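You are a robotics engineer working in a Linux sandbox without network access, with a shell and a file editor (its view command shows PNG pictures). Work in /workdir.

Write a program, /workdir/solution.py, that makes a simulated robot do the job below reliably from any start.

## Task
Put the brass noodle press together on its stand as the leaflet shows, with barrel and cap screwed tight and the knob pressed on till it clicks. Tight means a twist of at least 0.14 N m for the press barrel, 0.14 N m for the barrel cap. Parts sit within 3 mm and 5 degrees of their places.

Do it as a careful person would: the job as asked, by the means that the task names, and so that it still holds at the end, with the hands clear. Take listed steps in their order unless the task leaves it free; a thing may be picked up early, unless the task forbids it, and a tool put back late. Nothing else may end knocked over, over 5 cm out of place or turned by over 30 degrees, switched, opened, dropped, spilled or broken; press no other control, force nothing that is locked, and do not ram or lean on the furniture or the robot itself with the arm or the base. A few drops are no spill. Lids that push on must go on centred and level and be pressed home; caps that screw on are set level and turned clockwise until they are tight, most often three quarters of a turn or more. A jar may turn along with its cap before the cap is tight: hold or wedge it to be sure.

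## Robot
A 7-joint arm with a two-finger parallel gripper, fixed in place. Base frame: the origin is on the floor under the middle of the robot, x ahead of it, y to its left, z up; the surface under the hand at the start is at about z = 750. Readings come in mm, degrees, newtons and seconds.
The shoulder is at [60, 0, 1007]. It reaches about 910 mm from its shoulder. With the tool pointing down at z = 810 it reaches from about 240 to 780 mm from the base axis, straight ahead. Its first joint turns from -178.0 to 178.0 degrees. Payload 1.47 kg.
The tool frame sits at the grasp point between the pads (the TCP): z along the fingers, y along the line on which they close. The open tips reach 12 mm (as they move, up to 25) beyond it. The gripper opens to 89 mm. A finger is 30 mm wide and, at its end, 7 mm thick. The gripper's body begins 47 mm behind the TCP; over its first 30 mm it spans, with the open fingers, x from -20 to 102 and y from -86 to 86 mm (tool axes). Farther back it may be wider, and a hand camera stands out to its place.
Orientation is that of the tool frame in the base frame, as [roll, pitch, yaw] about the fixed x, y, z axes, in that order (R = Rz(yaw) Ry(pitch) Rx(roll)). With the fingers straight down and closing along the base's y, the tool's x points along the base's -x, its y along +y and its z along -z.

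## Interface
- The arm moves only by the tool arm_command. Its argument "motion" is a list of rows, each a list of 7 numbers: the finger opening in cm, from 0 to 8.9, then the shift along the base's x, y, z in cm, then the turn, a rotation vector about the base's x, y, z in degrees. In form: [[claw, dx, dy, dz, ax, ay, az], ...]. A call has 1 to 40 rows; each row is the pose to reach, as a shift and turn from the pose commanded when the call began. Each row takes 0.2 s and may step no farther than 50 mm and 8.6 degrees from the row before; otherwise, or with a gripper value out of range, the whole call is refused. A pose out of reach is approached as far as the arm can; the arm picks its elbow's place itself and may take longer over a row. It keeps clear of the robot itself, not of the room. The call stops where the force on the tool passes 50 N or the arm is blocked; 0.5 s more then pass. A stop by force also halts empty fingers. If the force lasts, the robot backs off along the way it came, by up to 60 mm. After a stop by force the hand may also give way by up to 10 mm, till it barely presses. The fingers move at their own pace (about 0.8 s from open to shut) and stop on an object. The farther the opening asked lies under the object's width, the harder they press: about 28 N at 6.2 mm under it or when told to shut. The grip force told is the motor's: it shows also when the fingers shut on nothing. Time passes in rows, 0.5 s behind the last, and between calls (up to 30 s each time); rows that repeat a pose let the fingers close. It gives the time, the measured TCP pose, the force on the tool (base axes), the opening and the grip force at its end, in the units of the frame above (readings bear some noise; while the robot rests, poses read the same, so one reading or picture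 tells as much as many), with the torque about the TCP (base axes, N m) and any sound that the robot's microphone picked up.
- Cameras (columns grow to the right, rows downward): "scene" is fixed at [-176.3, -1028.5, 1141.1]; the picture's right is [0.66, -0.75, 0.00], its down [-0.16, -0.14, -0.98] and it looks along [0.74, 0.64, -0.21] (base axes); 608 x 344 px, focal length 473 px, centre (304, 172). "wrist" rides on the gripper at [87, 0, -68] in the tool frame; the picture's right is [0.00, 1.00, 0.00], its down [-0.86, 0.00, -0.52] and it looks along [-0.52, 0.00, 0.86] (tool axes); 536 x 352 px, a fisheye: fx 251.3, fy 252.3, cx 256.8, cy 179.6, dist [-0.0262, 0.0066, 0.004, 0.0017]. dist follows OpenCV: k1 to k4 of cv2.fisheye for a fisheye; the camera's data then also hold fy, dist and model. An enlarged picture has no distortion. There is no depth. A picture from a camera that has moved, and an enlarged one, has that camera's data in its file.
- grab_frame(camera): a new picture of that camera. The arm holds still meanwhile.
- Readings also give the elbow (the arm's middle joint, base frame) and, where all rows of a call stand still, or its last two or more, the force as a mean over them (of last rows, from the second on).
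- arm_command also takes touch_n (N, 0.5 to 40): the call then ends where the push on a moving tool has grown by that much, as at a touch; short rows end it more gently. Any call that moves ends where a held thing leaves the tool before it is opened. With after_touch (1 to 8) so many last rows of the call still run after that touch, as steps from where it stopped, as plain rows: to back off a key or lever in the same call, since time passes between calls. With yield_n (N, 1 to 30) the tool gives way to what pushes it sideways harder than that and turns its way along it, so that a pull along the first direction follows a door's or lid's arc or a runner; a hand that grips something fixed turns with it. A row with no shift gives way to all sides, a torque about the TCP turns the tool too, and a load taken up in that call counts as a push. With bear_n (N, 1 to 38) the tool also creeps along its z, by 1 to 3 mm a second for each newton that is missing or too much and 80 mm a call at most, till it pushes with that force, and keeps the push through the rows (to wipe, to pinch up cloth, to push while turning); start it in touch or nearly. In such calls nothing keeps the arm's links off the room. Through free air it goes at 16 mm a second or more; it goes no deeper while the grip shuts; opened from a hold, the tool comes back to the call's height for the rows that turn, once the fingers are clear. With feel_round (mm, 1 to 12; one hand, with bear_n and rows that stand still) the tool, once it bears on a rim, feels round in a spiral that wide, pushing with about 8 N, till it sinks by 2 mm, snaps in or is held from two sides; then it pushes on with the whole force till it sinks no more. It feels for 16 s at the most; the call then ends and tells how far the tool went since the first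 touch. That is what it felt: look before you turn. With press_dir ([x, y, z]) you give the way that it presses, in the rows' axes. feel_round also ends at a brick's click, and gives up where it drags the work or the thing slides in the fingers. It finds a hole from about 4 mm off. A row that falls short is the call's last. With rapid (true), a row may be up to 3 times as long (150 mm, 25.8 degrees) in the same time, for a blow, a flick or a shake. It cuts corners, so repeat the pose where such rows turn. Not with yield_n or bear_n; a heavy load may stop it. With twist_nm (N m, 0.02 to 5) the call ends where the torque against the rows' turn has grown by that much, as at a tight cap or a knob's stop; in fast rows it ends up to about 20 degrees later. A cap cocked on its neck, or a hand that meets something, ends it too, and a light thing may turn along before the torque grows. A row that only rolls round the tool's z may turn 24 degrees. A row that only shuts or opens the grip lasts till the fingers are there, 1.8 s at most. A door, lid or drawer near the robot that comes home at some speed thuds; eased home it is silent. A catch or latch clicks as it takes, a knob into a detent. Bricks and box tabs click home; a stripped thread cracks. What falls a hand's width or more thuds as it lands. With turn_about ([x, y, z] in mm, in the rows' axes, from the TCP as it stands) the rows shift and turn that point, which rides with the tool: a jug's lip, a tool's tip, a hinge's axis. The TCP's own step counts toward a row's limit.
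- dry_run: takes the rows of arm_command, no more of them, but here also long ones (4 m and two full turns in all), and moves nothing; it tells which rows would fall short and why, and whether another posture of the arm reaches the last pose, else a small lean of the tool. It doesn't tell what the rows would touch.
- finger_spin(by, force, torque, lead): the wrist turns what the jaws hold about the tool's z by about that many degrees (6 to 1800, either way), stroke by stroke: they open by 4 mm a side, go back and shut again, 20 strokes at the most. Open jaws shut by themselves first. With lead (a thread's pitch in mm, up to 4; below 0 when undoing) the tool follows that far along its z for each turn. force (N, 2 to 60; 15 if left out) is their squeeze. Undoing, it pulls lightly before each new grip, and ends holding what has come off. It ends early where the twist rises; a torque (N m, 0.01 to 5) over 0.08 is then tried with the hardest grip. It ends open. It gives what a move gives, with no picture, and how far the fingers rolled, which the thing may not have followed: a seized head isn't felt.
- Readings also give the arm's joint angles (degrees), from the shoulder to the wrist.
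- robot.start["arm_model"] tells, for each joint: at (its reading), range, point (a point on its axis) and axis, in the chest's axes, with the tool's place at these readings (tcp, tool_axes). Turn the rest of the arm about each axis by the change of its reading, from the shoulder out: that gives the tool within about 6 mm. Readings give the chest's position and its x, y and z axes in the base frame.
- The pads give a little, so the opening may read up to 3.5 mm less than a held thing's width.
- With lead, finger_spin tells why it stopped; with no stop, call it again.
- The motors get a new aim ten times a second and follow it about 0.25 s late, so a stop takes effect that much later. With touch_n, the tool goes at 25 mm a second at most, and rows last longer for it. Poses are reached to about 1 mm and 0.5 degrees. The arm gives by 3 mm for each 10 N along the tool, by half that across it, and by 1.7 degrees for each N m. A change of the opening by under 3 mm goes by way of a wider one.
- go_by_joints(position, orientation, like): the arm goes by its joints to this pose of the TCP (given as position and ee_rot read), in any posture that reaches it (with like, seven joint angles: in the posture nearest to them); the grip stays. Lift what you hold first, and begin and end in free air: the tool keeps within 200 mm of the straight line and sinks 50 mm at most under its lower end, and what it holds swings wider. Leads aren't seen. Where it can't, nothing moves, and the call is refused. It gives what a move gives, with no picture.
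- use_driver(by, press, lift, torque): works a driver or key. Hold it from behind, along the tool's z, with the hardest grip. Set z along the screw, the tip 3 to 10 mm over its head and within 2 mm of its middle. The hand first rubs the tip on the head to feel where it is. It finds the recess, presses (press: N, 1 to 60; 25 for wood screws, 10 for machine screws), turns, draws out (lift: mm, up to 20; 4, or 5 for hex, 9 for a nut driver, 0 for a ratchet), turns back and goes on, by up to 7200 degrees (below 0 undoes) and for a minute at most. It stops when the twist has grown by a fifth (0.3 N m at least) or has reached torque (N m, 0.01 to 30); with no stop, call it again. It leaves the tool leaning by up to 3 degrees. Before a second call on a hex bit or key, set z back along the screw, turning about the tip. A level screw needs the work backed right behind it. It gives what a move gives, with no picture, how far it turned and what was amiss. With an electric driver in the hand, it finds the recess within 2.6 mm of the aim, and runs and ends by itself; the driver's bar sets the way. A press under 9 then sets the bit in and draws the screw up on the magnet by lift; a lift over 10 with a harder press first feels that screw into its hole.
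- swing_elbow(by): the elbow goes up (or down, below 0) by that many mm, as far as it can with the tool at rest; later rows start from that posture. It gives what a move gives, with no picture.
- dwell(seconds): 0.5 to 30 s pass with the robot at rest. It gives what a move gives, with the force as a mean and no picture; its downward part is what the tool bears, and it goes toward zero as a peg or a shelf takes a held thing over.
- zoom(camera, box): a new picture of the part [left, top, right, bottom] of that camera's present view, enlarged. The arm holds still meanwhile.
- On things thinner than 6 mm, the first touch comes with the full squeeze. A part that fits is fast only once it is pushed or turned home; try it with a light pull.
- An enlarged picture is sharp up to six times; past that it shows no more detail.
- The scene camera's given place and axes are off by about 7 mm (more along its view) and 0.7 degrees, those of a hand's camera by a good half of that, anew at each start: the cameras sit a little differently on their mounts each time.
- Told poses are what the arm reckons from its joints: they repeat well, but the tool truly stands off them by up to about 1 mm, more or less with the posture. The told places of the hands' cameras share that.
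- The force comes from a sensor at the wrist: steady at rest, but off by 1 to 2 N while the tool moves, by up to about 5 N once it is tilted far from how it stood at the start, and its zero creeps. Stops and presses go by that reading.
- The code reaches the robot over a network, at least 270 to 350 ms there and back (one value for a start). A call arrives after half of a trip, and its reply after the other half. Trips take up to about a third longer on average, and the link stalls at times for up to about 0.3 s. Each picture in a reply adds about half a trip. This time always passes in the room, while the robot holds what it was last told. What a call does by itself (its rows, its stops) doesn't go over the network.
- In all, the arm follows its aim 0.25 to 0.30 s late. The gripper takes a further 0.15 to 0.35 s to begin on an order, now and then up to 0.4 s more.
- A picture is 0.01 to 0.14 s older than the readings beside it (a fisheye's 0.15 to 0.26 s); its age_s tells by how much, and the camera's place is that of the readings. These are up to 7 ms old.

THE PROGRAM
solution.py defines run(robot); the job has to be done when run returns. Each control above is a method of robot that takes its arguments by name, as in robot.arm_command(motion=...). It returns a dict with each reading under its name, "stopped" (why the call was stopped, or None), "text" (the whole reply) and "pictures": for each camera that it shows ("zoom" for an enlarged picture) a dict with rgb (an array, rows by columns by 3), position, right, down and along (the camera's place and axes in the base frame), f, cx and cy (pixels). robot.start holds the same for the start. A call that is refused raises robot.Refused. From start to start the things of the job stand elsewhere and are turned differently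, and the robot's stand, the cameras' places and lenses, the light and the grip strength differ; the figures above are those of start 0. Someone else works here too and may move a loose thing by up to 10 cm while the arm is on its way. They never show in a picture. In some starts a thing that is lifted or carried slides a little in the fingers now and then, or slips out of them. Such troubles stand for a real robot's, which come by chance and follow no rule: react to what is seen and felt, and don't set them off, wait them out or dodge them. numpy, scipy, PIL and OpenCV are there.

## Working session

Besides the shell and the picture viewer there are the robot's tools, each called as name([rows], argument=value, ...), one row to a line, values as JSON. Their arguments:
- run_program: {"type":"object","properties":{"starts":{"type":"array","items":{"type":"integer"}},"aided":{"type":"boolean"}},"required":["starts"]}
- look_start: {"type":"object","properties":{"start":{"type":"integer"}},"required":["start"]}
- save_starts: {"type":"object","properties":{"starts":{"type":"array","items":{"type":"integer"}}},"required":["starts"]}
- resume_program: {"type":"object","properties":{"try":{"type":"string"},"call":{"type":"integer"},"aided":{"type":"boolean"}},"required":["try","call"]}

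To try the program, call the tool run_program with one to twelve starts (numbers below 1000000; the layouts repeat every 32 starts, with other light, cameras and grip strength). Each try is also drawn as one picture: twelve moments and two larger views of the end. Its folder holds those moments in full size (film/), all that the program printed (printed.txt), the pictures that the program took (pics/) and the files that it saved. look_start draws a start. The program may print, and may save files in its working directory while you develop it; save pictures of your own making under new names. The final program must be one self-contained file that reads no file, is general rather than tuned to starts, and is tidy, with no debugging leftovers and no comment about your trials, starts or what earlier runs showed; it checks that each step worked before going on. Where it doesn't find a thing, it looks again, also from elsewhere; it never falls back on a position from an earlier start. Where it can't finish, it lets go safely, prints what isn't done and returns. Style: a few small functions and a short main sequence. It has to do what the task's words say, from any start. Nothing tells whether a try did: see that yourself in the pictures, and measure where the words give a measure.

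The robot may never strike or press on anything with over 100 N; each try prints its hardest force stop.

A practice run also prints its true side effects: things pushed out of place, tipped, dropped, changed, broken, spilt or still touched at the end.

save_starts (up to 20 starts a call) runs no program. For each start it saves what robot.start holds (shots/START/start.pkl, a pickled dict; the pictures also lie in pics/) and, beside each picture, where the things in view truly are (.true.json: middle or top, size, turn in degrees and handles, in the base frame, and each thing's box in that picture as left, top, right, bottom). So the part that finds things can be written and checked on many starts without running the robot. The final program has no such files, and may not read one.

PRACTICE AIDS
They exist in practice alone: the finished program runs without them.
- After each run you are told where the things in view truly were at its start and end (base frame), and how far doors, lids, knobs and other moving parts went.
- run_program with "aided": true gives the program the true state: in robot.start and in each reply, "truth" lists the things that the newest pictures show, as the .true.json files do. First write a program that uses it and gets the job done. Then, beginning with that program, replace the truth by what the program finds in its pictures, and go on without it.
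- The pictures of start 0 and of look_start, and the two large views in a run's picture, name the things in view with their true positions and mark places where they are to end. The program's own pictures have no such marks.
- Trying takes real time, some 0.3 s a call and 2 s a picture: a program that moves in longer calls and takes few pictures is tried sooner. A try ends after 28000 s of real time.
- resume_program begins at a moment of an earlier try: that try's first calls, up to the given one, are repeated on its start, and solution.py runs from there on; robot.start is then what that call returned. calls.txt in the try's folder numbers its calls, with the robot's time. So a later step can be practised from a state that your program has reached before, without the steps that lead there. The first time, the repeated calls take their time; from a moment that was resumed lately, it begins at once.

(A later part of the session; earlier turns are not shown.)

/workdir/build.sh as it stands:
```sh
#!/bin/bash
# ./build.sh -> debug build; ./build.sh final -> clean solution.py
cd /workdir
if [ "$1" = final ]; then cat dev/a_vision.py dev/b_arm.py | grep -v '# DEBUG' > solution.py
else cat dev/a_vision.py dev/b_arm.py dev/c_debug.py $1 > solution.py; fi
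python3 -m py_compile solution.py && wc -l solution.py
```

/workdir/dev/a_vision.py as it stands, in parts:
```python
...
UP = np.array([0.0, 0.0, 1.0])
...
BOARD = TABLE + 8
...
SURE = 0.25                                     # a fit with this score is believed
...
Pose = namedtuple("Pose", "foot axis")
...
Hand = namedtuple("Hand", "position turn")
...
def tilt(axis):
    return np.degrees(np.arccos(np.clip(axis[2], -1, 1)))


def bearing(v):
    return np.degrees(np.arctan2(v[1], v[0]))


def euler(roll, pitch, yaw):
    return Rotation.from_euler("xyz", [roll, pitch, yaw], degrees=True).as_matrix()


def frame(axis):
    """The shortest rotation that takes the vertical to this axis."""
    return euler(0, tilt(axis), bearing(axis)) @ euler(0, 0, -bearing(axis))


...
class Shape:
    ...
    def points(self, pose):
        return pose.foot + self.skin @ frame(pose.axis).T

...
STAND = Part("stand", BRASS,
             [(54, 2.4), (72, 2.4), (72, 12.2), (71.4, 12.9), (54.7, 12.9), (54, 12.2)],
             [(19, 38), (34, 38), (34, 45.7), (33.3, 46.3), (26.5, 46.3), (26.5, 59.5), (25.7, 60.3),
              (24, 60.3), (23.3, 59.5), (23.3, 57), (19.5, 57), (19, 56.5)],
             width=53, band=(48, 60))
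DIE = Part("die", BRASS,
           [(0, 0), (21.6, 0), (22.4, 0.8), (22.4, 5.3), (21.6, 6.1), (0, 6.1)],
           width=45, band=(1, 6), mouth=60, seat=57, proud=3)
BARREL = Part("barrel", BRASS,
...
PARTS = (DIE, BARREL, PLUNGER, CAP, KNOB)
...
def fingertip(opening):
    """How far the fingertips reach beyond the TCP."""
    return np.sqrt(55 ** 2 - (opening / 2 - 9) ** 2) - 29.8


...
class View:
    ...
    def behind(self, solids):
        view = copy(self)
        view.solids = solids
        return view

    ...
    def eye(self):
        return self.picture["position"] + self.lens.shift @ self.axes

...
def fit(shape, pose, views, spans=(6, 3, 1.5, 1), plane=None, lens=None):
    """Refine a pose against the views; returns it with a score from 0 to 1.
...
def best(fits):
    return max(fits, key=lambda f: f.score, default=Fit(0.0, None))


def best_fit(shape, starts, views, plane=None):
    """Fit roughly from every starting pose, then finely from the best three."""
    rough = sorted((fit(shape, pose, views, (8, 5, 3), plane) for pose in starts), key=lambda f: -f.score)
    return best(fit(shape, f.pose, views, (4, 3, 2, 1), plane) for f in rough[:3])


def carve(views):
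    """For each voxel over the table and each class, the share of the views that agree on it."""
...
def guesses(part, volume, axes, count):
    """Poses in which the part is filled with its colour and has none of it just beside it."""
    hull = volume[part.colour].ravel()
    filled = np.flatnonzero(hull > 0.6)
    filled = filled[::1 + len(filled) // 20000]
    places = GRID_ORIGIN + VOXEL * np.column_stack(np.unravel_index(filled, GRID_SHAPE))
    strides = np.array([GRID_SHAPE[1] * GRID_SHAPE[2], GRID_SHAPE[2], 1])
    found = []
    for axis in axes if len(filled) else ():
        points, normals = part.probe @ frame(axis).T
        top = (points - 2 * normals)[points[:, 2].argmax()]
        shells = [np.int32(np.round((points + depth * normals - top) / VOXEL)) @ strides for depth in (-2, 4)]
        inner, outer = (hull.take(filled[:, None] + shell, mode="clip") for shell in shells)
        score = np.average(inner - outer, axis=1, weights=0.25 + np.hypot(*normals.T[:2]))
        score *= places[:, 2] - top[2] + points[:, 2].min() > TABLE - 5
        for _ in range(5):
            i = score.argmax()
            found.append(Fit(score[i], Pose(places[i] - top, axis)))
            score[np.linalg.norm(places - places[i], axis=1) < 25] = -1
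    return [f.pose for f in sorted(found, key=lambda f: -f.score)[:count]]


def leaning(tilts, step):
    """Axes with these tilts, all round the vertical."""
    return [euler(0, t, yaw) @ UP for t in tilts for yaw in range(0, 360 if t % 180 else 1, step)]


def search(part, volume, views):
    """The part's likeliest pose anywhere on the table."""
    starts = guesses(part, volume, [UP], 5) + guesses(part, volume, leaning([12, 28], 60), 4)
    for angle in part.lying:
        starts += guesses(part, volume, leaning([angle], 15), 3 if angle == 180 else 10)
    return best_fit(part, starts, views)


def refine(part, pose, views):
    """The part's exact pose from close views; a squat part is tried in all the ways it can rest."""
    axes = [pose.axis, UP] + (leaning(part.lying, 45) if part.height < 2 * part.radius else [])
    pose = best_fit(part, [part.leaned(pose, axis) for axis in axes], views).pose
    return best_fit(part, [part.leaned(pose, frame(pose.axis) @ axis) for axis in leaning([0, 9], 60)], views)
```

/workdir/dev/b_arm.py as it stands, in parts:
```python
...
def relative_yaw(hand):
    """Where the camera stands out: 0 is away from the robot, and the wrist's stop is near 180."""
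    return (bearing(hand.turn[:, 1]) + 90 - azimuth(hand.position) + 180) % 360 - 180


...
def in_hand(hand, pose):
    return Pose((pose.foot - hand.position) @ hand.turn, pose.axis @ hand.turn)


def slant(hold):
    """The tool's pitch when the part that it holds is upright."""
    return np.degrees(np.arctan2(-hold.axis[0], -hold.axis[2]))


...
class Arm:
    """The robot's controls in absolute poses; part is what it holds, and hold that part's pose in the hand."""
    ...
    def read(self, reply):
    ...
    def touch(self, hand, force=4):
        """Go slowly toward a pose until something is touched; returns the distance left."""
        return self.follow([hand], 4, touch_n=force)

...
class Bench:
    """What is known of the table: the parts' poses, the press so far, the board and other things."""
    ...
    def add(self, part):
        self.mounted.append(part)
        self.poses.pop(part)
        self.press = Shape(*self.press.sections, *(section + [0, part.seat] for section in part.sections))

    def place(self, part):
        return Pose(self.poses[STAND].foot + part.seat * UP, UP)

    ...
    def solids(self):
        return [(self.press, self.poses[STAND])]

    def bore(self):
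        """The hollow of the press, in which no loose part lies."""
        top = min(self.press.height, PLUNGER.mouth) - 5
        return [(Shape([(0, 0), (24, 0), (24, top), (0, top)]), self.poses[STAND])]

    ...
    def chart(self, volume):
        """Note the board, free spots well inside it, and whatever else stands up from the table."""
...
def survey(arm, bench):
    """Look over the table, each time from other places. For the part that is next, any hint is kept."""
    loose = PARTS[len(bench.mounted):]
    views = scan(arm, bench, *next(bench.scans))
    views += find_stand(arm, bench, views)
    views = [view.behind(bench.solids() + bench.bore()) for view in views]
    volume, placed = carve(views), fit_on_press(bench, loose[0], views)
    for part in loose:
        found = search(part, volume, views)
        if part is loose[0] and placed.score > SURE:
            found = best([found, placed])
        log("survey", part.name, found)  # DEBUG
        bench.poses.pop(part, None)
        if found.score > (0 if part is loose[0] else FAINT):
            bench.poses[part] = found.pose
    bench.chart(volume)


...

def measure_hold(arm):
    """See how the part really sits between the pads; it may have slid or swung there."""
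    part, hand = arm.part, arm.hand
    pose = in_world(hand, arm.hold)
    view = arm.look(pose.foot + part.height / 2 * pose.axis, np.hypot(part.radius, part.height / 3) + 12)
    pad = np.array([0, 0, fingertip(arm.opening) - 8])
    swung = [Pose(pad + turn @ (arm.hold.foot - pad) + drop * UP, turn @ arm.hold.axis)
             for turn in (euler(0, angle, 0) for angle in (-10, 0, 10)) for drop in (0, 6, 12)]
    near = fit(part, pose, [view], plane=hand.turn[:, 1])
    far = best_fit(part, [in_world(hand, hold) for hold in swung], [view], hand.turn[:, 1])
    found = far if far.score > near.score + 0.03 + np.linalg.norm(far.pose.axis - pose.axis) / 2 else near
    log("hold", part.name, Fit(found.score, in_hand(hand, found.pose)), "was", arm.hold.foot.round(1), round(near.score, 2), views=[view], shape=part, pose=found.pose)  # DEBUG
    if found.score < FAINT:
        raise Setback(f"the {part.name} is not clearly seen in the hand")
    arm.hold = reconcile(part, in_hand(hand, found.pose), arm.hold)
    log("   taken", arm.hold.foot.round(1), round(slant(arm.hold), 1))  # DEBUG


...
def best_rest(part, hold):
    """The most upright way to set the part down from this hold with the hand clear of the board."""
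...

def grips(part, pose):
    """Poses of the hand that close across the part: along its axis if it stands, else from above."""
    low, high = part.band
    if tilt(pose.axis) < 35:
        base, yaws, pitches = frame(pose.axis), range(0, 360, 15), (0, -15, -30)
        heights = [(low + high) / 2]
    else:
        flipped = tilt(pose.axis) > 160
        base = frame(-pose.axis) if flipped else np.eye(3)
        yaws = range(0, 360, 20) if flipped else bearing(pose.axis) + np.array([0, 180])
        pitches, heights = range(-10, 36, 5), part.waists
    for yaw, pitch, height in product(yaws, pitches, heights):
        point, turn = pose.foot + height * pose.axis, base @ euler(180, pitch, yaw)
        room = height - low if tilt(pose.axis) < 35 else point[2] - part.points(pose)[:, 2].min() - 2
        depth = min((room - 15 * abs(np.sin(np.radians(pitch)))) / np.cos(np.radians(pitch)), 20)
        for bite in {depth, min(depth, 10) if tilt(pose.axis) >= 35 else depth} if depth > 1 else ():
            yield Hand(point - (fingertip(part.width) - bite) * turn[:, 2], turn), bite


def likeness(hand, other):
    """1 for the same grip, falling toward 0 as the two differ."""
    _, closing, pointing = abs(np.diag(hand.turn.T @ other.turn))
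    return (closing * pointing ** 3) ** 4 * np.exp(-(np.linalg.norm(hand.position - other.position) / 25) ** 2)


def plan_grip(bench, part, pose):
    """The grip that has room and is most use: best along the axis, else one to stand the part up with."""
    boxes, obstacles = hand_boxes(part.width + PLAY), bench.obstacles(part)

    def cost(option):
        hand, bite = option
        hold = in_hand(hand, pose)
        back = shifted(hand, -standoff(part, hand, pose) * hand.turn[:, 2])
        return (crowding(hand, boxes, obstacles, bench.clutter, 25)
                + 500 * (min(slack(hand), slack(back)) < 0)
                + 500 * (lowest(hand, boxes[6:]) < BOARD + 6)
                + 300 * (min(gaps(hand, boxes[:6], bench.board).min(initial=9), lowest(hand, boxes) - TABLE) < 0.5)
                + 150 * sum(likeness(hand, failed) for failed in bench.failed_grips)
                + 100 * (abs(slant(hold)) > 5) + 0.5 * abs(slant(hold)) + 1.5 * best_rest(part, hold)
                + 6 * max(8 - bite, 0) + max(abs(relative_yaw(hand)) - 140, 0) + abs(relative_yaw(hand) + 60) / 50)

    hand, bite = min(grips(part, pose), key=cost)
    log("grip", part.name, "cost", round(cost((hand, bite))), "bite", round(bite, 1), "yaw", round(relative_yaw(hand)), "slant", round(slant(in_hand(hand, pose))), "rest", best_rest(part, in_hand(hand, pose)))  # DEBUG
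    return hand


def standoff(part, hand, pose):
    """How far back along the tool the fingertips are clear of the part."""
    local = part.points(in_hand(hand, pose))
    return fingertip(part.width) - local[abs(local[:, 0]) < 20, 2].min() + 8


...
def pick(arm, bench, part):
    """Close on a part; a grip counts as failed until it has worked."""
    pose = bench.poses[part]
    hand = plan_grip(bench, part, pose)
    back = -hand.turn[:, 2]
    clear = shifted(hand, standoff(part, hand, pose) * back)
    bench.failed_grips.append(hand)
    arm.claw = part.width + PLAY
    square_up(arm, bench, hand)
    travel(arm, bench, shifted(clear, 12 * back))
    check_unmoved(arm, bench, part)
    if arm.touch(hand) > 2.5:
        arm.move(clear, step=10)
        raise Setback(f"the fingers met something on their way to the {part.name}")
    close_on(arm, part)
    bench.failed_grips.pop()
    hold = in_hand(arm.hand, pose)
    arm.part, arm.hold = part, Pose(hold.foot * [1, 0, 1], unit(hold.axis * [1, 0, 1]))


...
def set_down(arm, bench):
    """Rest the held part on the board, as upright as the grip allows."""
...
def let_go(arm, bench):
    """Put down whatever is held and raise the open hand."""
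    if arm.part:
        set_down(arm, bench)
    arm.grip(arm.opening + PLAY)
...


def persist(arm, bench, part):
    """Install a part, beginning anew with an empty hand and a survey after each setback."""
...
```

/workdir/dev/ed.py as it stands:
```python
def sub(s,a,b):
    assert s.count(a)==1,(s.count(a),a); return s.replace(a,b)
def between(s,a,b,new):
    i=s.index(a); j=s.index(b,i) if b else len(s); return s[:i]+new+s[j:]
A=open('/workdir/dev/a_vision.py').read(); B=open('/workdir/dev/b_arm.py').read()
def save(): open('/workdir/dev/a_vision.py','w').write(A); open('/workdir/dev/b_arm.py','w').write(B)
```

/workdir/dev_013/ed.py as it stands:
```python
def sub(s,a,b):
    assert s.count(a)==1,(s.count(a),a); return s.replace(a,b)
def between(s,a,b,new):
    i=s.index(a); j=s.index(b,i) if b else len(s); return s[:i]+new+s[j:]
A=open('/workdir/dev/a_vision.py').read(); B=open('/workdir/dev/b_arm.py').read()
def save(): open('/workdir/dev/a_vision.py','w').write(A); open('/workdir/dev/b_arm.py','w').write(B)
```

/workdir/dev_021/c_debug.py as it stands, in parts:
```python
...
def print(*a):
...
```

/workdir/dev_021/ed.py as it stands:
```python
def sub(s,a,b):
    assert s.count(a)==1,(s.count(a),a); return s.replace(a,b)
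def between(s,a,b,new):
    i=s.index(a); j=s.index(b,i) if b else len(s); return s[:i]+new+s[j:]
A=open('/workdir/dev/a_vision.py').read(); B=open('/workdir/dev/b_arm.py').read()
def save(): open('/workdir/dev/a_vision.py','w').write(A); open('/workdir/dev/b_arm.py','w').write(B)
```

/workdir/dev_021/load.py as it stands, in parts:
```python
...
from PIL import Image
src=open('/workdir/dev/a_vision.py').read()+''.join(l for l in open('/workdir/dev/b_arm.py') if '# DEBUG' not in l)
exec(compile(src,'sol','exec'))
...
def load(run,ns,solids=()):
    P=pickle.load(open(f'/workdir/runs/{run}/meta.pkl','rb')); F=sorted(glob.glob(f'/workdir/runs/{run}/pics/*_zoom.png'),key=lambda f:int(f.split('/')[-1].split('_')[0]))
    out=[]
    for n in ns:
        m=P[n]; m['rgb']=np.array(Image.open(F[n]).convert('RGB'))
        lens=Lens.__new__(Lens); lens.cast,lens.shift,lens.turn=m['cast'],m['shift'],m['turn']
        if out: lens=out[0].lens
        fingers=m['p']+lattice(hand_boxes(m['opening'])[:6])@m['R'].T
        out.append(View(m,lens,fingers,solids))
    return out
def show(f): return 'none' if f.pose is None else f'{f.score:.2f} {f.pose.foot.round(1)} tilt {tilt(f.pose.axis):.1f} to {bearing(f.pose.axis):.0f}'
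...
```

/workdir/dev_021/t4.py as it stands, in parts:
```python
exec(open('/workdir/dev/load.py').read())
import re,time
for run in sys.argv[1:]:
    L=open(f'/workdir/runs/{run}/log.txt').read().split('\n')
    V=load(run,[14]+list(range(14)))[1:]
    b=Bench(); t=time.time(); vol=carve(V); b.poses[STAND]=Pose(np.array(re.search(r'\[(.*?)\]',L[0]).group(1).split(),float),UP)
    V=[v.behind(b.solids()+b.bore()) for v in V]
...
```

View /tmp/m.png

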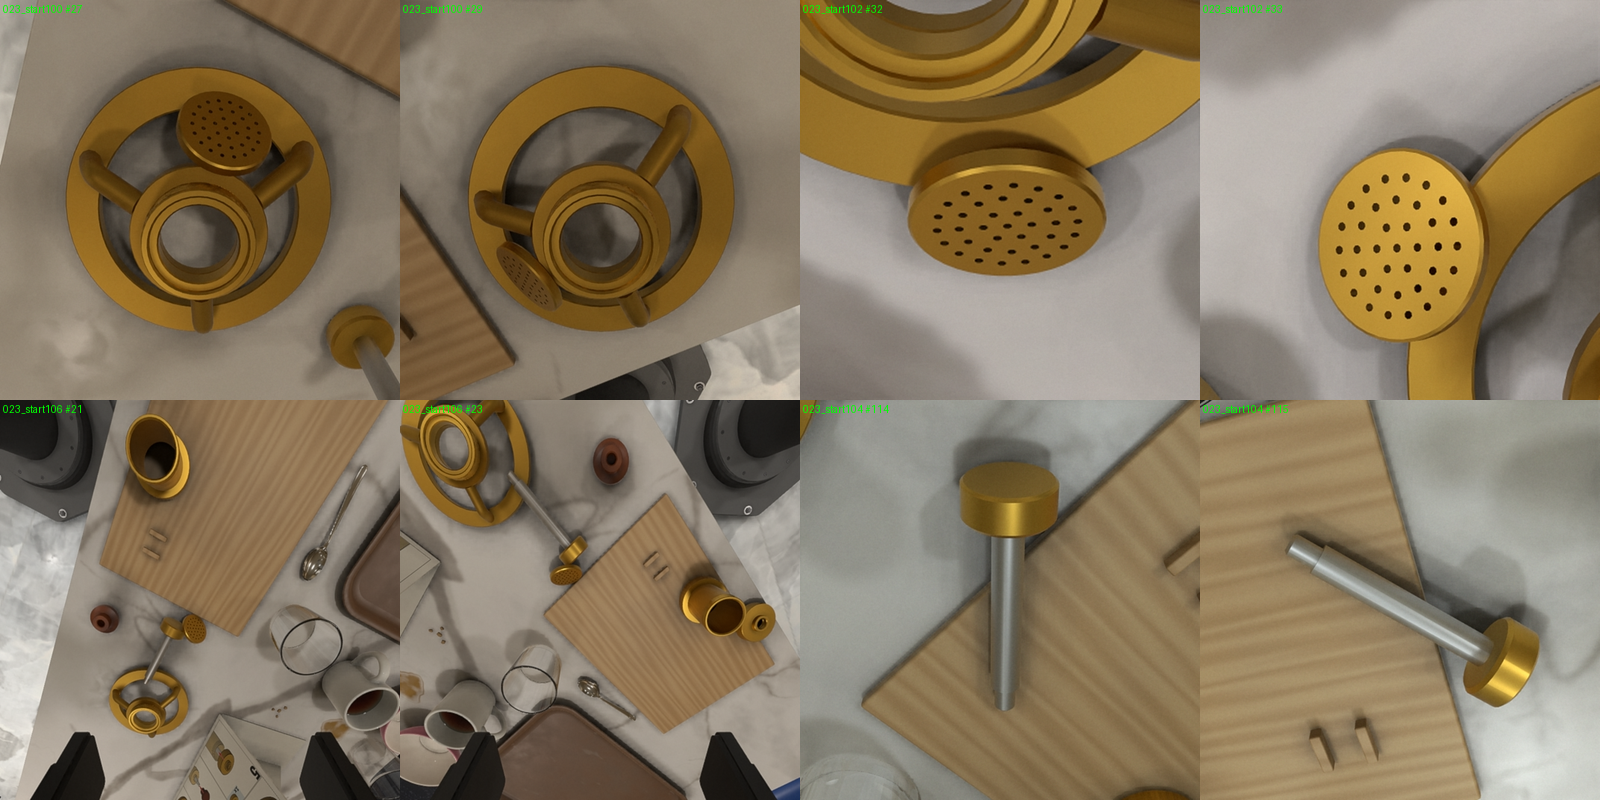

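```bash
cd /workdir && grep -A8 "TEST DROP plunger" runs/023_start104/log.txt | cut -c1-150; grep "grip plunger" runs/023_start104/log.txt; awk '$1>1015 && $1<1036' runs/023_start104/trace.txt | cut -c1-200; grep "as much as was asked" runs/023_start104/trace.txt | awk '$1>1015' | cut -c1-150; echo; grep -v "stops so far" runs/023_start98/log.txt | grep -A40 "TEST DROP plunger" | grep -v "survey \(cap\|knob\)\| stand " | cut -c1-150;  grep "as much as was asked" runs/023_start98/trace.txt | awk '$1>1115 && $1<1600' | cut -c1-150; awk '$1>465 && $1<480' runs/023_start98/trace.txt | cut -c1-260;
```

```text
897 TEST DROP plunger [ 591. -277.  904.] 29 30
905 >>> Setback: test drop of the plunger.
986 stand 0.50 [ 590.6 -321.7  750. ] tilt 0.0 to -115 [-1.45  0.99 -7.56] [0.14 0.   0.24]
986 survey plunger 0.42 [ 531.7 -181.1  771. ] tilt 94.4 to 42
986 survey cap 0.54 [623.9  21.7 759.9] tilt 4.2 to -65
986 survey knob 0.42 [523.5 111.6 756.5] tilt 2.7 to -106
1016 locate plunger 0.42 [ 532.1 -181.7  770.5] tilt 93.1 to 43 #114
1016 offset plunger [  17.   211.4 -152.2] 93.1
1016 grip plunger cost 443 bite 10 yaw 59 slant -78 rest 0
881 grip plunger cost 0 bite 9.5 yaw -57 slant 0 rest 0
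1016 grip plunger cost 443 bite 10 yaw 59 slant -78 rest 0
1172 grip plunger cost 484 bite 10 yaw 56 slant -83 rest 0
1306 grip plunger cost 569 bite 9.4 yaw 59 slant -63 rest 0
1446 grip plunger cost 595 bite 7.1 yaw 56 slant -63 rest 0
1596 grip plunger cost 619 bite 10 yaw -120 slant 113 rest 98
1730 grip plunger cost 705 bite 13.0 yaw 60 slant -83 rest 0
1865 grip plunger cost 740 bite 10 yaw 56 slant -83 rest 0
2024 grip plunger cost 778 bite 7.2 yaw -123 slant 123 rest 180
2164 grip plunger cost 817 bite 7.0 yaw 56 slant -63 rest 0
1015.5 [558.8, -80.2, 963.9] [179.8, -0.1, 104.9] F [0.7, -0.2, -0.6] M [0.04, 0.09, 0.03] o 88.8 0.0 J [-5, 7, -4, 109, 1, 64, -115] []
1020.9 [517.3, -130.2, 1100.7] [-179.8, -0.3, 43.2] F [0.3, 0.2, -0.2] M [-0.02, 0.03, 0.04] o 26.8 0.0 J [-7, 0, -9, 95, 0, 85, -59] []
1022.5 [589.4, -150.1, 1100.0] [179.9, 0.0, 43.2] F [0.5, 0.1, -0.3] M [-0.01, 0.05, 0.04] o 26.8 0.0 J [-16, 16, 0, 75, 0, 89, -59] []
1026.6 [578.8, -137.2, 821.1] [-179.8, 15.0, 43.6] F [0.2, 0.3, -0.1] M [-0.03, 0.03, 0.04] o 26.8 0.1 J [-9, 29, -1, 102, -13, 59, -46] []
1030.6 [571.2, -144.5, 786.2] [-179.7, 14.9, 43.6] F [-0.1, -0.1, 0.4] M [0.03, 0.05, 0.04] o 26.8 0.3 J [-10, 32, -2, 104, -14, 54, -46] ["stopped in row 11: the force on the tool changed by as much 
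1032.2 [577.1, -139.3, 810.2] [179.8, 14.9, 43.5] F [0.4, 0.0, -0.3] M [0.02, 0.07, 0.01] o 26.8 0.0 J [-9, 30, -2, 103, -14, 57, -46] []
1034.0 [577.1, -139.6, 810.0] [179.8, 14.9, 43.0] F [0.4, 0.1, -0.2] M [-0.01, 0.07, 0.02] o 39.6 0.2 J [-9, 30, -2, 102, -14, 57, -45] []
1030.6 [571.2, -144.5, 786.2] [-179.7, 14.9, 43.6] F [-0.1, -0.1, 0.4] M [0.03, 0.05, 0.04] o 26.8 0.3 J [-10, 32, -2, 104, -14, 54, -46] ["stopped in
1186.8 [595.6, -121.6, 785.6] [-180.0, 10.1, 43.4] F [0.4, -0.2, 0.5] M [0.05, 0.11, 0.02] o 26.4 0.1 J [-9, 33, -1, 102, -10, 51, -47] ["stopped in r
1325.2 [576.1, -140.5, 787.5] [-179.9, 30.0, 43.7] F [-0.2, 0.1, 0.8] M [0.02, 0.08, 0.04] o 27.6 0.1 J [-4, 40, -3, 91, -22, 71, -39] ["stopped in ro
1465.5 [603.0, -114.5, 787.4] [-180.0, 30.0, 43.6] F [-0.6, -0.1, 0.9] M [0.04, 0.05, 0.02] o 26.8 0.1 J [-1, 45, -3, 82, -20, 75, -38] ["stopped in r
1616.6 [563.6, -151.9, 786.9] [-179.8, 20.1, -136.4] F [-0.1, 0.0, 0.6] M [0.04, 0.02, 0.06] o 27.2 0.2 J [-22, 23, 1, 122, 36, 31, 85] ["stopped in r
1745.3 [570.2, -146.3, 785.5] [-179.9, 10.0, 43.4] F [0.4, -0.1, 0.0] M [0.01, 0.08, 0.04] o 26.8 0.1 J [-12, 29, -1, 108, -10, 49, -49] ["stopped in 
1884.1 [595.8, -122.3, 785.7] [-179.8, 10.0, 44.0] F [0.1, 0.0, 0.7] M [0.04, 0.03, 0.04] o 27.2 0.0 J [-10, 33, -1, 102, -10, 52, -48] ["stopped in r
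2046.2 [584.8, -131.9, 787.8] [-179.9, 30.1, -136.6] F [1.0, -0.2, 0.2] M [0.05, 0.03, 0.09] o 26.8 0.0 J [-26, 25, 6, 121, 52, 31, 71] ["stopped in r
2180.1 [602.3, -115.2, 787.6] [-179.9, 30.1, 43.7] F [0.1, -0.2, 0.6] M [0.0, 0.12, 0.0] o 26.8 0.0 J [-1, 45, -4, 82, -20, 75, -38] ["stopped in row 

1039 TEST DROP plunger [ 662. -202.  905.] 15 16
1043 >>> Setback: test drop of the plunger.
1140 survey plunger 0.37 [ 653.4 -143.6  771.3] tilt 95.3 to 98
1172 locate plunger 0.41 [ 653.3 -144.1  771.1] tilt 93.5 to 97 #138
1172 offset plunger [ -28.   205.8 -152.2] 93.5
1172 grip plunger cost 455 bite 8.1 yaw 104 slant -63 rest 0
1189 last look plunger 0.44 [ 653.2 -143.8  770.6] tilt 93.5 to 97 #141
1194 >>> Setback: the fingers met something on their way to the plunger.
1272 survey plunger 0.37 [ 653.2 -143.7  771.2] tilt 94.2 to 98
1304 locate plunger 0.42 [ 653.7 -144.   770.7] tilt 93.1 to 97 #156
1304 offset plunger [ -28.   205.8 -151.9] 93.1
1304 grip plunger cost 499 bite 13.3 yaw 106 slant -83 rest 0
1321 last look plunger 0.36 [ 653.4 -143.6  770.4] tilt 93.1 to 97 #159
1326 >>> Setback: the fingers met something on their way to the plunger.
1405 survey plunger 0.37 [ 653.4 -143.6  771. ] tilt 95.6 to 98
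1436 locate plunger 0.33 [ 653.7 -143.9  771.4] tilt 93.4 to 98 #174
1436 offset plunger [ -28.5  205.8 -151.8] 93.4
1436 grip plunger cost 439 bite 10 yaw 107 slant -93 rest 98
1452 last look plunger 0.29 [ 653.7 -143.3  771. ] tilt 93.4 to 98 #177
1468 set down [606.  -9. 787.] 7.1
1484 locate plunger 0.41 [628.7  37.5 778.3] tilt 94.0 to -116 #178
1484 offset plunger [ -85.5  191.3 -146. ] 94.0
1484 grip plunger cost 136 bite 8.6 yaw -115 slant -64 rest 0
1500 last look plunger 0.38 [628.8  37.5 778.4] tilt 94.0 to -116 #181
1513 set down [603.  35. 815.] 0.6
1530 locate plunger 0.42 [604.6  20.1 759. ] tilt 0.3 to 95 #182
1530 offset plunger [-63.6 267.5 -54. ] 0.3
1530 grip plunger cost 0 bite 9.5 yaw -62 slant 0 rest 0
1544 last look plunger 0.44 [604.9  20.3 759. ] tilt 0.0 to -59 #185
1554 press 0.48 [ 668.  -246.4  750. ] tilt 0.0 to -25 #186
1554 hold plunger 0.54 [ -0.8   0.  112.2] tilt 180.0 to -180 was [1.000e-01 0.000e+00 1.109e+02] 0.54 #187
1554    taken [ -0.2  -0.  110.9] 0.1
1192.7 [644.0, -68.6, 786.7] [180.0, 30.1, 97.6] F [2.3, -0.5, 1.0] M [0.1, 0.3, -0.14] o 27.2 0.1 J [8, 36, -7, 102, -38, 46, -68] ['stops so far: 1,
1324.3 [647.2, -90.6, 784.9] [179.9, 10.3, 97.4] F [2.6, 0.0, 0.9] M [0.0, 0.34, -0.04] o 26.5 0.0 J [-4, 35, -2, 100, -13, 43, -94] ['stops so far: 1
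1468.3 [606.3, -7.9, 794.0] [-179.8, 4.6, -114.8] F [2.0, 0.0, -2.6] M [-0.06, 0.3, 0.04] o 13.6 26.7 J [26, 31, -30, 111, 28, 43, 93] ['stops so far:
1513.2 [603.6, 34.6, 815.8] [-179.8, -64.3, -87.8] F [1.8, 0.5, -2.3] M [0.0, 0.14, -0.26] o 13.6 26.8 J [40, 48, -20, 92, -44, 77, 135] ['stops so fa
1563.0 [668.2, -246.9, 925.0] [179.8, 0.3, -82.1] F [2.1, 0.2, -1.3] M [-0.03, 0.32, 0.02] o 14.0 27.3 J [-17, 41, -8, 66, 6, 74, 57] ['stops so far: 
465.6 [570.0, -205.6, 1100.4] [-179.9, 0.1, -60.1] F [1.4, 0.0, -0.2] M [-0.01, 0.21, 0.0] o 57.5 0.1 J [-24, 16, 3, 75, -1, 89, 38] []
469.5 [669.2, -249.6, 857.4] [179.8, 10.1, -60.0] F [1.6, -0.2, 0.7] M [0.02, 0.21, 0.04] o 57.5 0.1 J [-26, 54, 3, 53, 4, 82, 35] []
472.2 [667.5, -245.2, 831.1] [179.8, 10.1, -60.0] F [1.3, 0.0, 0.2] M [0.0, 0.17, 0.03] o 57.5 0.0 J [-25, 54, 3, 57, 4, 77, 35] []
473.9 [671.5, -244.3, 839.0] [179.8, 10.0, -59.8] F [1.4, -0.4, 0.0] M [0.06, 0.2, 0.02] o 7.1 1.7 J [-25, 55, 3, 55, 4, 79, 35] ['stops so far: 1, the hardest at 50 N', 'stopped in row 1: the force on the tool passed its limit at 50 N (the readings are from a
475.7 [671.6, -244.3, 839.1] [179.8, 10.0, -59.8] F [1.5, 0.0, 0.6] M [0.02, 0.16, 0.02] o 20.0 0.0 J [-25, 55, 3, 55, 4, 79, 35] ['stops so far: 1, the hardest at 50 N']
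478.1 [670.6, -244.7, 915.5] [180.0, 9.9, -60.0] F [1.4, 0.0, -0.1] M [0.0, 0.2, 0.02] o 20.0 0.0 J [-25, 53, 2, 44, 4, 90, 36] ['stops so far: 1, the hardest at 50 N']
```

```bash
cd /workdir && grep -h "taken" runs/01[1-6]_start*/log.txt runs/02*_start*/log.txt | awk '{v=$NF; if (v>3||v<-3) print}' ; cat > /tmp/e6.py <<'EOF'
exec(open('/workdir/dev/ed.py').read())
B=between(B,"def grips","def likeness",'''def grip_at(part, point, turn, pitch, room, most=20):
    """The hand's pose that closes on a point, and its bite: how far the fingertips reach past that point."""
    bite = min((room - 15 * abs(np.sin(np.radians(pitch)))) / np.cos(np.radians(pitch)), most)
    return Grip(Hand(point - (fingertip(part.width) - bite) * turn[:, 2], turn), bite)


def grips_along(part, pose):
    """Grips along the axis of a part that stands."""
    point = pose.foot + np.mean(part.band) * pose.axis
    for yaw, pitch in product(range(0, 360, 15), (0, -15, -30)):
        yield grip_at(part, point, frame(pose.axis) @ euler(180, pitch, yaw), pitch, np.ptp(part.band) / 2)


def grips_across(part, pose):
    """Grips from above on a part that leans or lies; the thin die may be taken off the pads' middle."""
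    flipped, bottom = tilt(pose.axis) > 160, part.points(pose)[:, 2].min()
    base = frame(-pose.axis) if flipped else np.eye(3)
    yaws = range(0, 360, 20) if flipped else bearing(pose.axis) + np.array([0, 180])
    for yaw, pitch, waist, aside in product(yaws, range(-10, 36, 5), part.waists, (0, -8, 8) if part is DIE else [0]):
        turn = base @ euler(180, pitch, yaw)
        point = pose.foot + waist * pose.axis + aside * turn[:, 0]
        for floor, most in {(bottom, 20), (bottom, 10), (max(bottom, BOARD), 10)}:
            yield grip_at(part, point, turn, pitch, point[2] - floor - 2, most)


''')
B=between(B,"    hand, bite = min(grips(part, pose), key=cost)","def standoff",'''    options = list(grips_along(part, pose)) if tilt(pose.axis) < 35 else []
    if tilt(pose.axis) >= (12 if part is DIE else 35):
        options += grips_across(part, pose)
    hand, bite = min(options, key=cost)
    log("grip", part.name, "cost", round(cost((hand, bite))), "bite", round(bite, 1), "yaw", round(relative_yaw(hand)), "slant", round(slant(in_hand(hand, pose))), "rest", best_rest(part, in_hand(hand, pose)))  # DEBUG
    return hand, bite


''')
B=sub(B,'''        hand, bite = option
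        hold = in_hand(hand, pose)
''','''        hand, bite = option
        if bite < 1:
            return np.inf
        hold = in_hand(hand, pose)
''')
B=sub(B,"return Grip(Hand(point - (fingertip(part.width) - bite) * turn[:, 2], turn), bite)","return Hand(point - (fingertip(part.width) - bite) * turn[:, 2], turn), bite")
B=sub(B,"    hand = plan_grip(bench, part, pose)","    hand, bite = plan_grip(bench, part, pose)")
B=sub(B,"    if arm.touch(hand) > 2.5:","    if arm.touch(hand) > max(bite - 4, 2.5):")
A=sub(A,"width=45, band=(1, 6), mouth=60","width=45, band=(1, 6), lying=(30, 60), mouth=60")
B=sub(B,'''        measure_hold(arm)
        bench.poses[part] = bench.place(part)
''','''        measure_hold(arm)
        if abs(slant(arm.hold)) > 10:
            return set_down(arm, bench)
        bench.poses[part] = bench.place(part)
''')
save()
EOF
python3 /tmp/e6.py && ./build.sh && cat > dev/t9.py <<'EOF'
# offline: redo a survey (by its log time) and plan a grip:  t9.py RUN TIME
exec(open('/workdir/dev/load.py').read().replace("if '# DEBUG' not in l","if '# DEBUG' not in l or 'log(\"grip\"' in l"))
import re,time
log=print
for arg in sys.argv[1:]:
    run,T=arg.split(':'); T=float(T)
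    L=open(f'/workdir/runs/{run}/log.txt').read().split('\n'); P=pickle.load(open(f'/workdir/runs/{run}/meta.pkl','rb'))
    L=[l for l in L if 'stops so far' not in l]
    i=[k for k,l in enumerate(L) if l.startswith(f'{T:.0f} stand')][0]; l=L[i]; name=L[i+1].split()[2]
    last=max(n for n,m in enumerate(P) if m['t']<=T+.6); ns=list(range(last-4,last+1)); n=last-5
    while n>=0 and P[n]['p'][2]>1080 and 'tag' not in P[n] and len(ns)<17: ns.append(n); n-=1
    V=load(run,[last+1]+ns)[1:]; k=[p.name for p in PARTS].index(name)
    b=Bench(); b.poses[STAND]=Pose(np.array(re.search(r'\[(.*?)\]',l).group(1).split(),float),UP)
    for p in PARTS[:k]: b.poses[p]=None; b.add(p)
    scan=lambda *a:list(V); find_stand=lambda *a:[]
    t=time.time(); survey(None,b); part=PARTS[k]; print(run,part.name,show(fit(part,b.poses[part],V,(1,))),round(time.time()-t),'s')
    for _ in range(3):
        h,bite=plan_grip(b,part,b.poses[part]); b.failed_grips.append(h); print('    ',in_hand(h,b.poses[part]).foot.round(1),round(tilt(-h.turn[:,2])))
EOF
(python3 dev/t9.py 023_start100:228 023_start102:224 023_start100:367 > /tmp/o1.txt 2>&1 & python3 dev/t9.py 023_start106:228 023_start104:986 023_start106:370 > /tmp/o2.txt 2>&1; wait); cat /tmp/o1.txt /tmp/o2.txt
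```

```text
440    taken [ -0.9  -0.  109. ] -4.9
117    taken [-2.  -0.  27.5] -5.1
264    taken [-0.6 -0.  26.7] -5.5
307    taken [ 0.2 -0.  28.6] -5.8
140    taken [-0.5 -0.  26.8] -4.9
491    taken [ -0.7  -0.  109.9] -3.2
419    taken [ 0.2 -0.  22.1] -17.6
1229 solution.py
023_start100 die 0.03 [ 687.9 -144.9  764.7] tilt 29.2 to -162 26 s
grip die cost 494 bite 2.5 yaw 2 slant 0 rest 0
     [ 0.  -0.  24.5] 29
grip die cost 571 bite 1.8 yaw -147 slant -4 rest 0
     [-8.3 -0.  25.2] 25
grip die cost 657 bite 10 yaw -147 slant -39 rest 30
     [-10.2  -0.   16.2] 10
023_start102 die 0.55 [ 593.2 -403.4  759. ] tilt 26.0 to 31 27 s
grip die cost 196 bite 9.3 yaw -112 slant 36 rest 30
     [10.1 -0.  17.1] 10
grip die cost 300 bite 1.0 yaw -112 slant 16 rest 30
     [-7.  -0.  25.9] 10
grip die cost 402 bite 9.3 yaw -112 slant 36 rest 30
     [10.1 -0.  17.1] 10
023_start100 die 0.04 [475.8 -11.7 771.5] tilt 42.7 to 175 33 s
grip die cost 222 bite 1.2 yaw 176 slant -8 rest 0
     [-8.5 -0.  25.8] 35
grip die cost 372 bite 1.2 yaw 176 slant -8 rest 0
     [-8.5 -0.  25.8] 35
grip die cost 522 bite 1.2 yaw 176 slant -8 rest 0
     [-8.5 -0.  25.8] 35
023_start106 die 0.05 [ 589.6 -126.1  768.2] tilt 59.0 to 65 28 s
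grip die cost 216 bite 9.6 yaw -103 slant 64 rest 30
     [11.1  0.  15.5] 5
grip die cost 299 bite 8.1 yaw -101 slant 89 rest 60
     [-4.5  0.  15.5] 30
grip die cost 361 bite 10 yaw -101 slant 54 rest 60
     [-5.2 -0.  15.6] 5
023_start104 plunger 0.42 [ 531.7 -181.1  771.1] tilt 94.5 to 42 18 s
grip plunger cost 166 bite 4.6 yaw 58 slant -84 rest 0
     [-49.8  -0.   25.5] 10
grip plunger cost 218 bite 1.9 yaw 55 slant -84 rest 0
     [-84.6   0.   31.6] 10
grip plunger cost 331 bite 2.1 yaw 58 slant -74 rest 0
     [-48.2   0.   36.5] 20
023_start106 die 0.51 [ 588.6 -125.8  768.1] tilt 58.4 to 65 32 s
grip die cost 201 bite 7.3 yaw 77 slant -23 rest 30
     [ 6.6  0.  19.5] 35
grip die cost 280 bite 8.0 yaw -101 slant 88 rest 60
     [-4.5  0.  15.6] 30
grip die cost 328 bite 2.2 yaw 76 slant -38 rest 30
     [-10.2  -0.   24. ] 20
```

```bash
cd /workdir && sed -e '/^    scan=lambda/,$d' dev/t9.py > /tmp/t10.py && cat >> /tmp/t10.py <<'EOF'
    V=[v.behind(b.solids()+b.bore()) for v in V]; vol=carve(V); true=np.array([551,-198,782.])
    for ang in (30,60):
        G=guesses(DIE,vol,leaning([ang],15),120)
        print(ang,[(i,int(np.linalg.norm(g.foot-true)),int(bearing(g.axis))) for i,g in enumerate(G) if np.linalg.norm(g.foot-true)<20])
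        print([g.foot.round().tolist() for g in G[:10]])
    f=best_fit(DIE,[Pose(true-3*a,a) for a in leaning([50],30)],V); print(show(f))
    b.poses[DIE]=f.pose; b.chart(vol)
    for _ in range(4):
        h,bite=plan_grip(b,DIE,f.pose); b.failed_grips.append(h); print('    ',in_hand(h,f.pose).foot.round(1),round(tilt(-h.turn[:,2])))
EOF
python3 /tmp/t10.py 023_start100:228 023_start100:367
```

```text
30 [(87, 14, 105), (92, 15, 89), (106, 6, 119)]
[[785.0, -352.0, 836.0], [780.0, -351.0, 840.0], [801.0, -352.0, 804.0], [799.0, -351.0, 816.0], [779.0, -352.0, 840.0], [784.0, -353.0, 836.0], [683.0, -275.0, 756.0], [799.0, -352.0, 820.0], [701.0, -171.0, 848.0], [490.0, -5.0, 780.0]]
60 [(52, 16, 90), (118, 9, 105)]
[[613.0, -268.0, 766.0], [806.0, -352.0, 814.0], [618.0, -244.0, 766.0], [550.0, -303.0, 766.0], [570.0, -303.0, 766.0], [615.0, -227.0, 767.0], [498.0, -240.0, 766.0], [473.0, -8.0, 775.0], [590.0, -292.0, 771.0], [501.0, -236.0, 771.0]]
0.44 [ 550.  -198.7  780.8] tilt 49.1 to 93
grip die cost 185 bite 10 yaw -65 slant 49 rest 30
     [10.6  0.  15.8] 0
grip die cost 222 bite 10 yaw 115 slant -19 rest 30
     [-1.1 -0.  16.8] 30
grip die cost 290 bite 10 yaw -65 slant 84 rest 60
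     [11.5  0.  13.9] 35
grip die cost 348 bite 4.2 yaw 114 slant -14 rest 30
     [-8.9  0.  22.7] 35
30 [(47, 11, 105), (49, 15, 89), (53, 10, 119), (85, 3, 75), (99, 10, 135), (119, 14, 150)]
[[684.0, -274.0, 756.0], [490.0, -5.0, 780.0], [483.0, -3.0, 772.0], [493.0, -7.0, 776.0], [686.0, -271.0, 756.0], [490.0, -4.0, 780.0], [683.0, -275.0, 756.0], [477.0, -12.0, 768.0], [493.0, -16.0, 780.0], [481.0, -18.0, 776.0]]
60 [(28, 17, 90), (49, 17, 105)]
[[609.0, -276.0, 766.0], [615.0, -227.0, 767.0], [614.0, -259.0, 766.0], [550.0, -303.0, 766.0], [586.0, -296.0, 767.0], [566.0, -303.0, 766.0], [609.0, -220.0, 770.0], [558.0, -302.0, 770.0], [618.0, -252.0, 766.0], [595.0, -289.0, 767.0]]
0.41 [ 550.2 -198.5  780. ] tilt 48.0 to 95
grip die cost 187 bite 10 yaw -64 slant 48 rest 30
     [10.6  0.  15.9] 0
grip die cost 213 bite 10 yaw 117 slant -13 rest 30
     [ 7.2 -0.  16.9] 35
grip die cost 284 bite 10 yaw -63 slant 83 rest 60
     [11.5 -0.  13.9] 35
grip die cost 323 bite 4.0 yaw 115 slant -13 rest 30
     [-8.8 -0.  23. ] 35
```

```bash
cd /workdir && cat > /tmp/e7.py <<'EOF'
exec(open('/workdir/dev/ed.py').read())
A=between(A,"def search","def refine",'''def search(part, volume, views, effort=1):
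    """The part's likeliest pose anywhere on the table."""
    starts = guesses(part, volume, [UP], 5 * effort) + guesses(part, volume, leaning([12, 28], 60), 4 * effort)
    for angle in part.lying:
        starts += guesses(part, volume, leaning([angle], 15), (3 if angle == 180 else 10) * effort)
    return best_fit(part, starts, views)


''')
A=sub(A,"        for _ in range(5):\n            i = score.argmax()","        for _ in range(np.clip(count // 2, 5, 12)):\n            i = score.argmax()")
B=sub(B,'''        if part is loose[0] and placed.score > SURE:
            found = best([found, placed])
''','''        if part is loose[0] and placed.score > SURE:
            found = best([found, placed])
        if part is loose[0] and found.score < SURE:
            found = search(part, volume, views, effort=12)
''')
save()
EOF
python3 /tmp/e7.py && ./build.sh && sed -i 's/for _ in range(3):/for _ in range(1):/' dev/t9.py && grep " stand " runs/023_start100/log.txt | cut -c1-10 | tr '\n' ' '; (python3 dev/t9.py 023_start100:228 023_start100:367 023_start106:228 > /tmp/o1.txt 2>&1 & python3 dev/t9.py 023_start100:487 023_start100:610 021_start72:75 > /tmp/o2.txt 2>&1; wait); cat /tmp/o1.txt /tmp/o2.txt
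```

```text
1231 solution.py
82 stand 0 228 stand  367 stand  487 stand  610 stand  743 stand  864 stand  982 stand  1117 stand 1238 stand 023_start100 die 0.33 [ 548.8 -193.3  771. ] tilt 39.7 to 99 43 s
grip die cost 217 bite 6.2 yaw 119 slant -20 rest 30
     [-9.2 -0.  20.6] 20
023_start100 die 0.34 [ 549.4 -193.3  771.5] tilt 40.1 to 99 54 s
grip die cost 210 bite 10 yaw -60 slant 40 rest 30
     [10.2  0.  16.2] 0
023_start106 die 0.05 [ 589.6 -126.1  768.2] tilt 59.0 to 65 49 s
grip die cost 216 bite 9.6 yaw -103 slant 64 rest 30
     [11.1  0.  15.5] 5
023_start100 die 0.33 [ 549.5 -193.1  771.4] tilt 39.8 to 99 41 s
grip die cost 211 bite 10 yaw -60 slant 40 rest 30
     [ 2.2  0.  16.2] 0
023_start100 die 0.33 [ 549.2 -193.3  771.4] tilt 40.3 to 99 44 s
grip die cost 211 bite 10 yaw -60 slant 40 rest 30
     [ 2.3 -0.  16.2] 0
021_start72 die 0.05 [503.3 -90.  766.6] tilt 0.8 to -155 50 s
grip die cost 33 bite 2.5 yaw -63 slant 0 rest 0
     [ 0.   0.  24.5] 1
```

```bash
cd /workdir && sed -i 's/for _ in range(np.clip(count \/\/ 2, 5, 12)):/for _ in range(12):/' dev/a_vision.py && cat > dev/x_resume.py <<'EOF'

TRIES = 4
def _run(robot):
    r = robot.dwell(seconds=0.5); g = robot.grab_frame(camera="wrist")
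    robot.start = dict(r, pictures=g["pictures"])
    arm, bench = Arm(robot), Bench()
    k = 0 if r["time_s"] < 300 else 2
    if k: bench.poses[STAND] = Pose(np.array([590., -322, 750]), UP)
    for p in PARTS[:k]: bench.poses[p] = None; bench.add(p)
    let_go(arm, bench); survey(arm, bench)
    log('result', persist(arm, bench, PARTS[k]))
    let_go(arm, bench)
EOF
./build.sh dev/x_resume.py; for s in 100 102 106; do awk '$2>141 && $2<152' runs/023_start$s/calls.txt | tr '\n' ';'; echo; done; awk '$2>900 && $2<912' runs/023_start104/calls.txt
```

```text
1243 solution.py
52 142.2 s arm_command;53 144.9 s arm_command;54 146.6 s arm_command;55 148.1 s arm_command;
53 142.5 s arm_command;54 144.2 s arm_command;55 145.7 s arm_command;56 150.5 s arm_command;
52 142.6 s arm_command;53 145.7 s arm_command;54 147.4 s arm_command;55 149.2 s arm_command;
298 905.2 s arm_command
299 907.1 s arm_command
300 908.3 s arm_command
```

resume_program(try="023_start100", call=55, aided=true)

```text
start 100: the program ran to its end; ended at 624 s after 179 calls; force stops 0; side effects: none; picture: runs/024_start100/film.png
truly, at the start (base frame, mm): press stand middle [559.0, -245.0, 780.0], turned 86.0 degrees; noodle die middle [553.0, -90.0, 769.0], turned -90.0 degrees; plunger middle [685.0, -275.0, 809.0], turned 43.0 degrees; press barrel middle [698.0, -160.0, 803.0], turned 89.0 degrees; barrel cap middle [486.0, -12.0, 768.0], turned -97.0 degrees; wooden knob middle [600.0, 60.0, 775.0], turned 100.0 degrees
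truly, at the end (base frame, mm): press stand middle [559.0, -245.0, 780.0], turned 86.0 degrees; noodle die middle [559.0, -245.0, 810.0], turned -135.0 degrees; plunger middle [685.0, -275.0, 809.0], turned 43.0 degrees; press barrel middle [698.0, -160.0, 803.0], turned 89.0 degrees; barrel cap middle [486.0, -12.0, 768.0], turned -97.0 degrees; wooden knob middle [600.0, 60.0, 775.0], turned 100.0 degrees; tumbler middle [780.0, -105.0, 796.0], turned -90.0 degrees; press board middle [608.0, 10.0, 758.0], turned -90.0 degrees; teaspoon middle [745.0, 30.0, 757.0], turned -84.0 degrees; mug middle [915.0, -125.0, 797.0], turned 110.0 degrees; leaflet middle [868.0, -500.0, 883.0], turned -87.0 degrees
Setback: the fingers did not close on the die.
Setback: the die slipped out of the fingers.
```

resume_program(try="023_start102", call=55, aided=true)

```text
start 102: the program ran to its end; ended at 370 s after 89 calls; force stops 0; side effects: none; picture: runs/025_start102/film.png
truly, at the start (base frame, mm): press stand middle [525.0, -442.0, 780.0], turned -4.0 degrees; noodle die middle [453.0, -190.0, 769.0], turned -90.0 degrees; plunger middle [539.0, 66.0, 817.0], turned 18.0 degrees; press barrel middle [595.0, -305.0, 797.0], turned -15.0 degrees; barrel cap middle [496.0, -81.0, 769.0], turned -134.0 degrees; wooden knob middle [401.0, 15.0, 775.0], turned -166.0 degrees
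truly, at the end (base frame, mm): press stand middle [525.0, -442.0, 780.0], turned -4.0 degrees; noodle die middle [526.0, -443.0, 810.0], turned 37.0 degrees; plunger middle [539.0, 66.0, 817.0], turned 18.0 degrees; press barrel middle [595.0, -305.0, 797.0], turned -15.0 degrees; barrel cap middle [496.0, -81.0, 769.0], turned -134.0 degrees; wooden knob middle [401.0, 15.0, 775.0], turned -166.0 degrees; tumbler middle [680.0, -205.0, 796.0], turned -90.0 degrees; bread crumb middle [760.0, -350.0, 752.0], turned -90.0 degrees; bread crumb middle [767.0, -339.0, 752.0], turned 10.0 degrees; leaflet middle [772.0, -602.0, 883.0], turned -90.0 degrees; mug middle [815.0, -225.0, 797.0], turned 110.0 degrees; press board middle [508.0, -90.0, 758.0], turned -90.0 degrees; teaspoon middle [645.0, -70.0, 757.0], turned -84.0 degrees
```

resume_program(try="023_start106", call=55, aided=true)

```text
start 106: the program ran to its end; ended at 693 s after 197 calls; force stops 0; side effects: none; picture: runs/026_start106/film.png
truly, at the start (base frame, mm): press stand middle [583.0, -292.0, 780.0], turned -30.0 degrees; noodle die middle [493.0, -46.0, 769.0], turned -91.0 degrees; plunger middle [562.0, -188.0, 770.0], turned -2.0 degrees; press barrel middle [471.0, 35.0, 805.0], turned -103.0 degrees; barrel cap middle [429.0, 120.0, 768.0], turned -86.0 degrees; wooden knob middle [464.0, -174.0, 767.0], turned 36.0 degrees
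truly, at the end (base frame, mm): press stand middle [583.0, -292.0, 780.0], turned -30.0 degrees; noodle die middle [592.0, -125.0, 772.0], turned 64.0 degrees; plunger middle [561.0, -203.0, 770.0], turned -3.0 degrees; press barrel middle [471.0, 35.0, 805.0], turned -103.0 degrees; barrel cap middle [429.0, 120.0, 768.0], turned -86.0 degrees; wooden knob middle [464.0, -174.0, 767.0], turned 36.0 degrees; press board middle [550.0, 54.0, 758.0], turned -91.0 degrees; teaspoon middle [695.0, 80.0, 757.0], turned -84.0 degrees; tumbler middle [730.0, -55.0, 796.0], turned -90.0 degrees
Setback: the fingers did not close on the die.
Setback: the die is not where it was.
Setback: the die is not where it was.
Setback: the die is not where it was.
```

resume_program(try="023_start104", call=300, aided=true)

```text
start 104: the program ran to its end; ended at 1295 s after 149 calls; force stops 0; side effects: none; picture: runs/027_start104/film.png
truly, at the start (base frame, mm): press stand middle [591.0, -323.0, 780.0], turned -14.0 degrees; noodle die middle [503.0, -90.0, 769.0], turned -90.0 degrees; plunger middle [529.0, 239.0, 809.0], turned -145.0 degrees; press barrel middle [423.0, 24.0, 802.0], turned -56.0 degrees; barrel cap middle [624.0, 21.0, 769.0], turned -87.0 degrees; wooden knob middle [523.0, 110.0, 775.0], turned -105.0 degrees; press board middle [558.0, 10.0, 758.0], turned -90.0 degrees
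truly, at the end (base frame, mm): press stand middle [590.0, -322.0, 780.0], turned -17.0 degrees; plunger middle [591.0, -321.0, 872.0], turned 72.0 degrees; press barrel middle [590.0, -322.0, 845.0], turned -144.0 degrees; barrel cap middle [624.0, 21.0, 769.0], turned -87.0 degrees; wooden knob middle [523.0, 111.0, 775.0], turned -105.0 degrees; tumbler middle [730.0, -105.0, 796.0], turned -90.0 degrees; leaflet middle [843.0, -512.0, 883.0], turned -88.0 degrees; mug middle [865.0, -125.0, 797.0], turned 110.0 degrees; press board middle [558.0, 11.0, 758.0], turned -90.0 degrees; teaspoon middle [695.0, 30.0, 757.0], turned -84.0 degrees
Setback: the plunger is not where it was.
```

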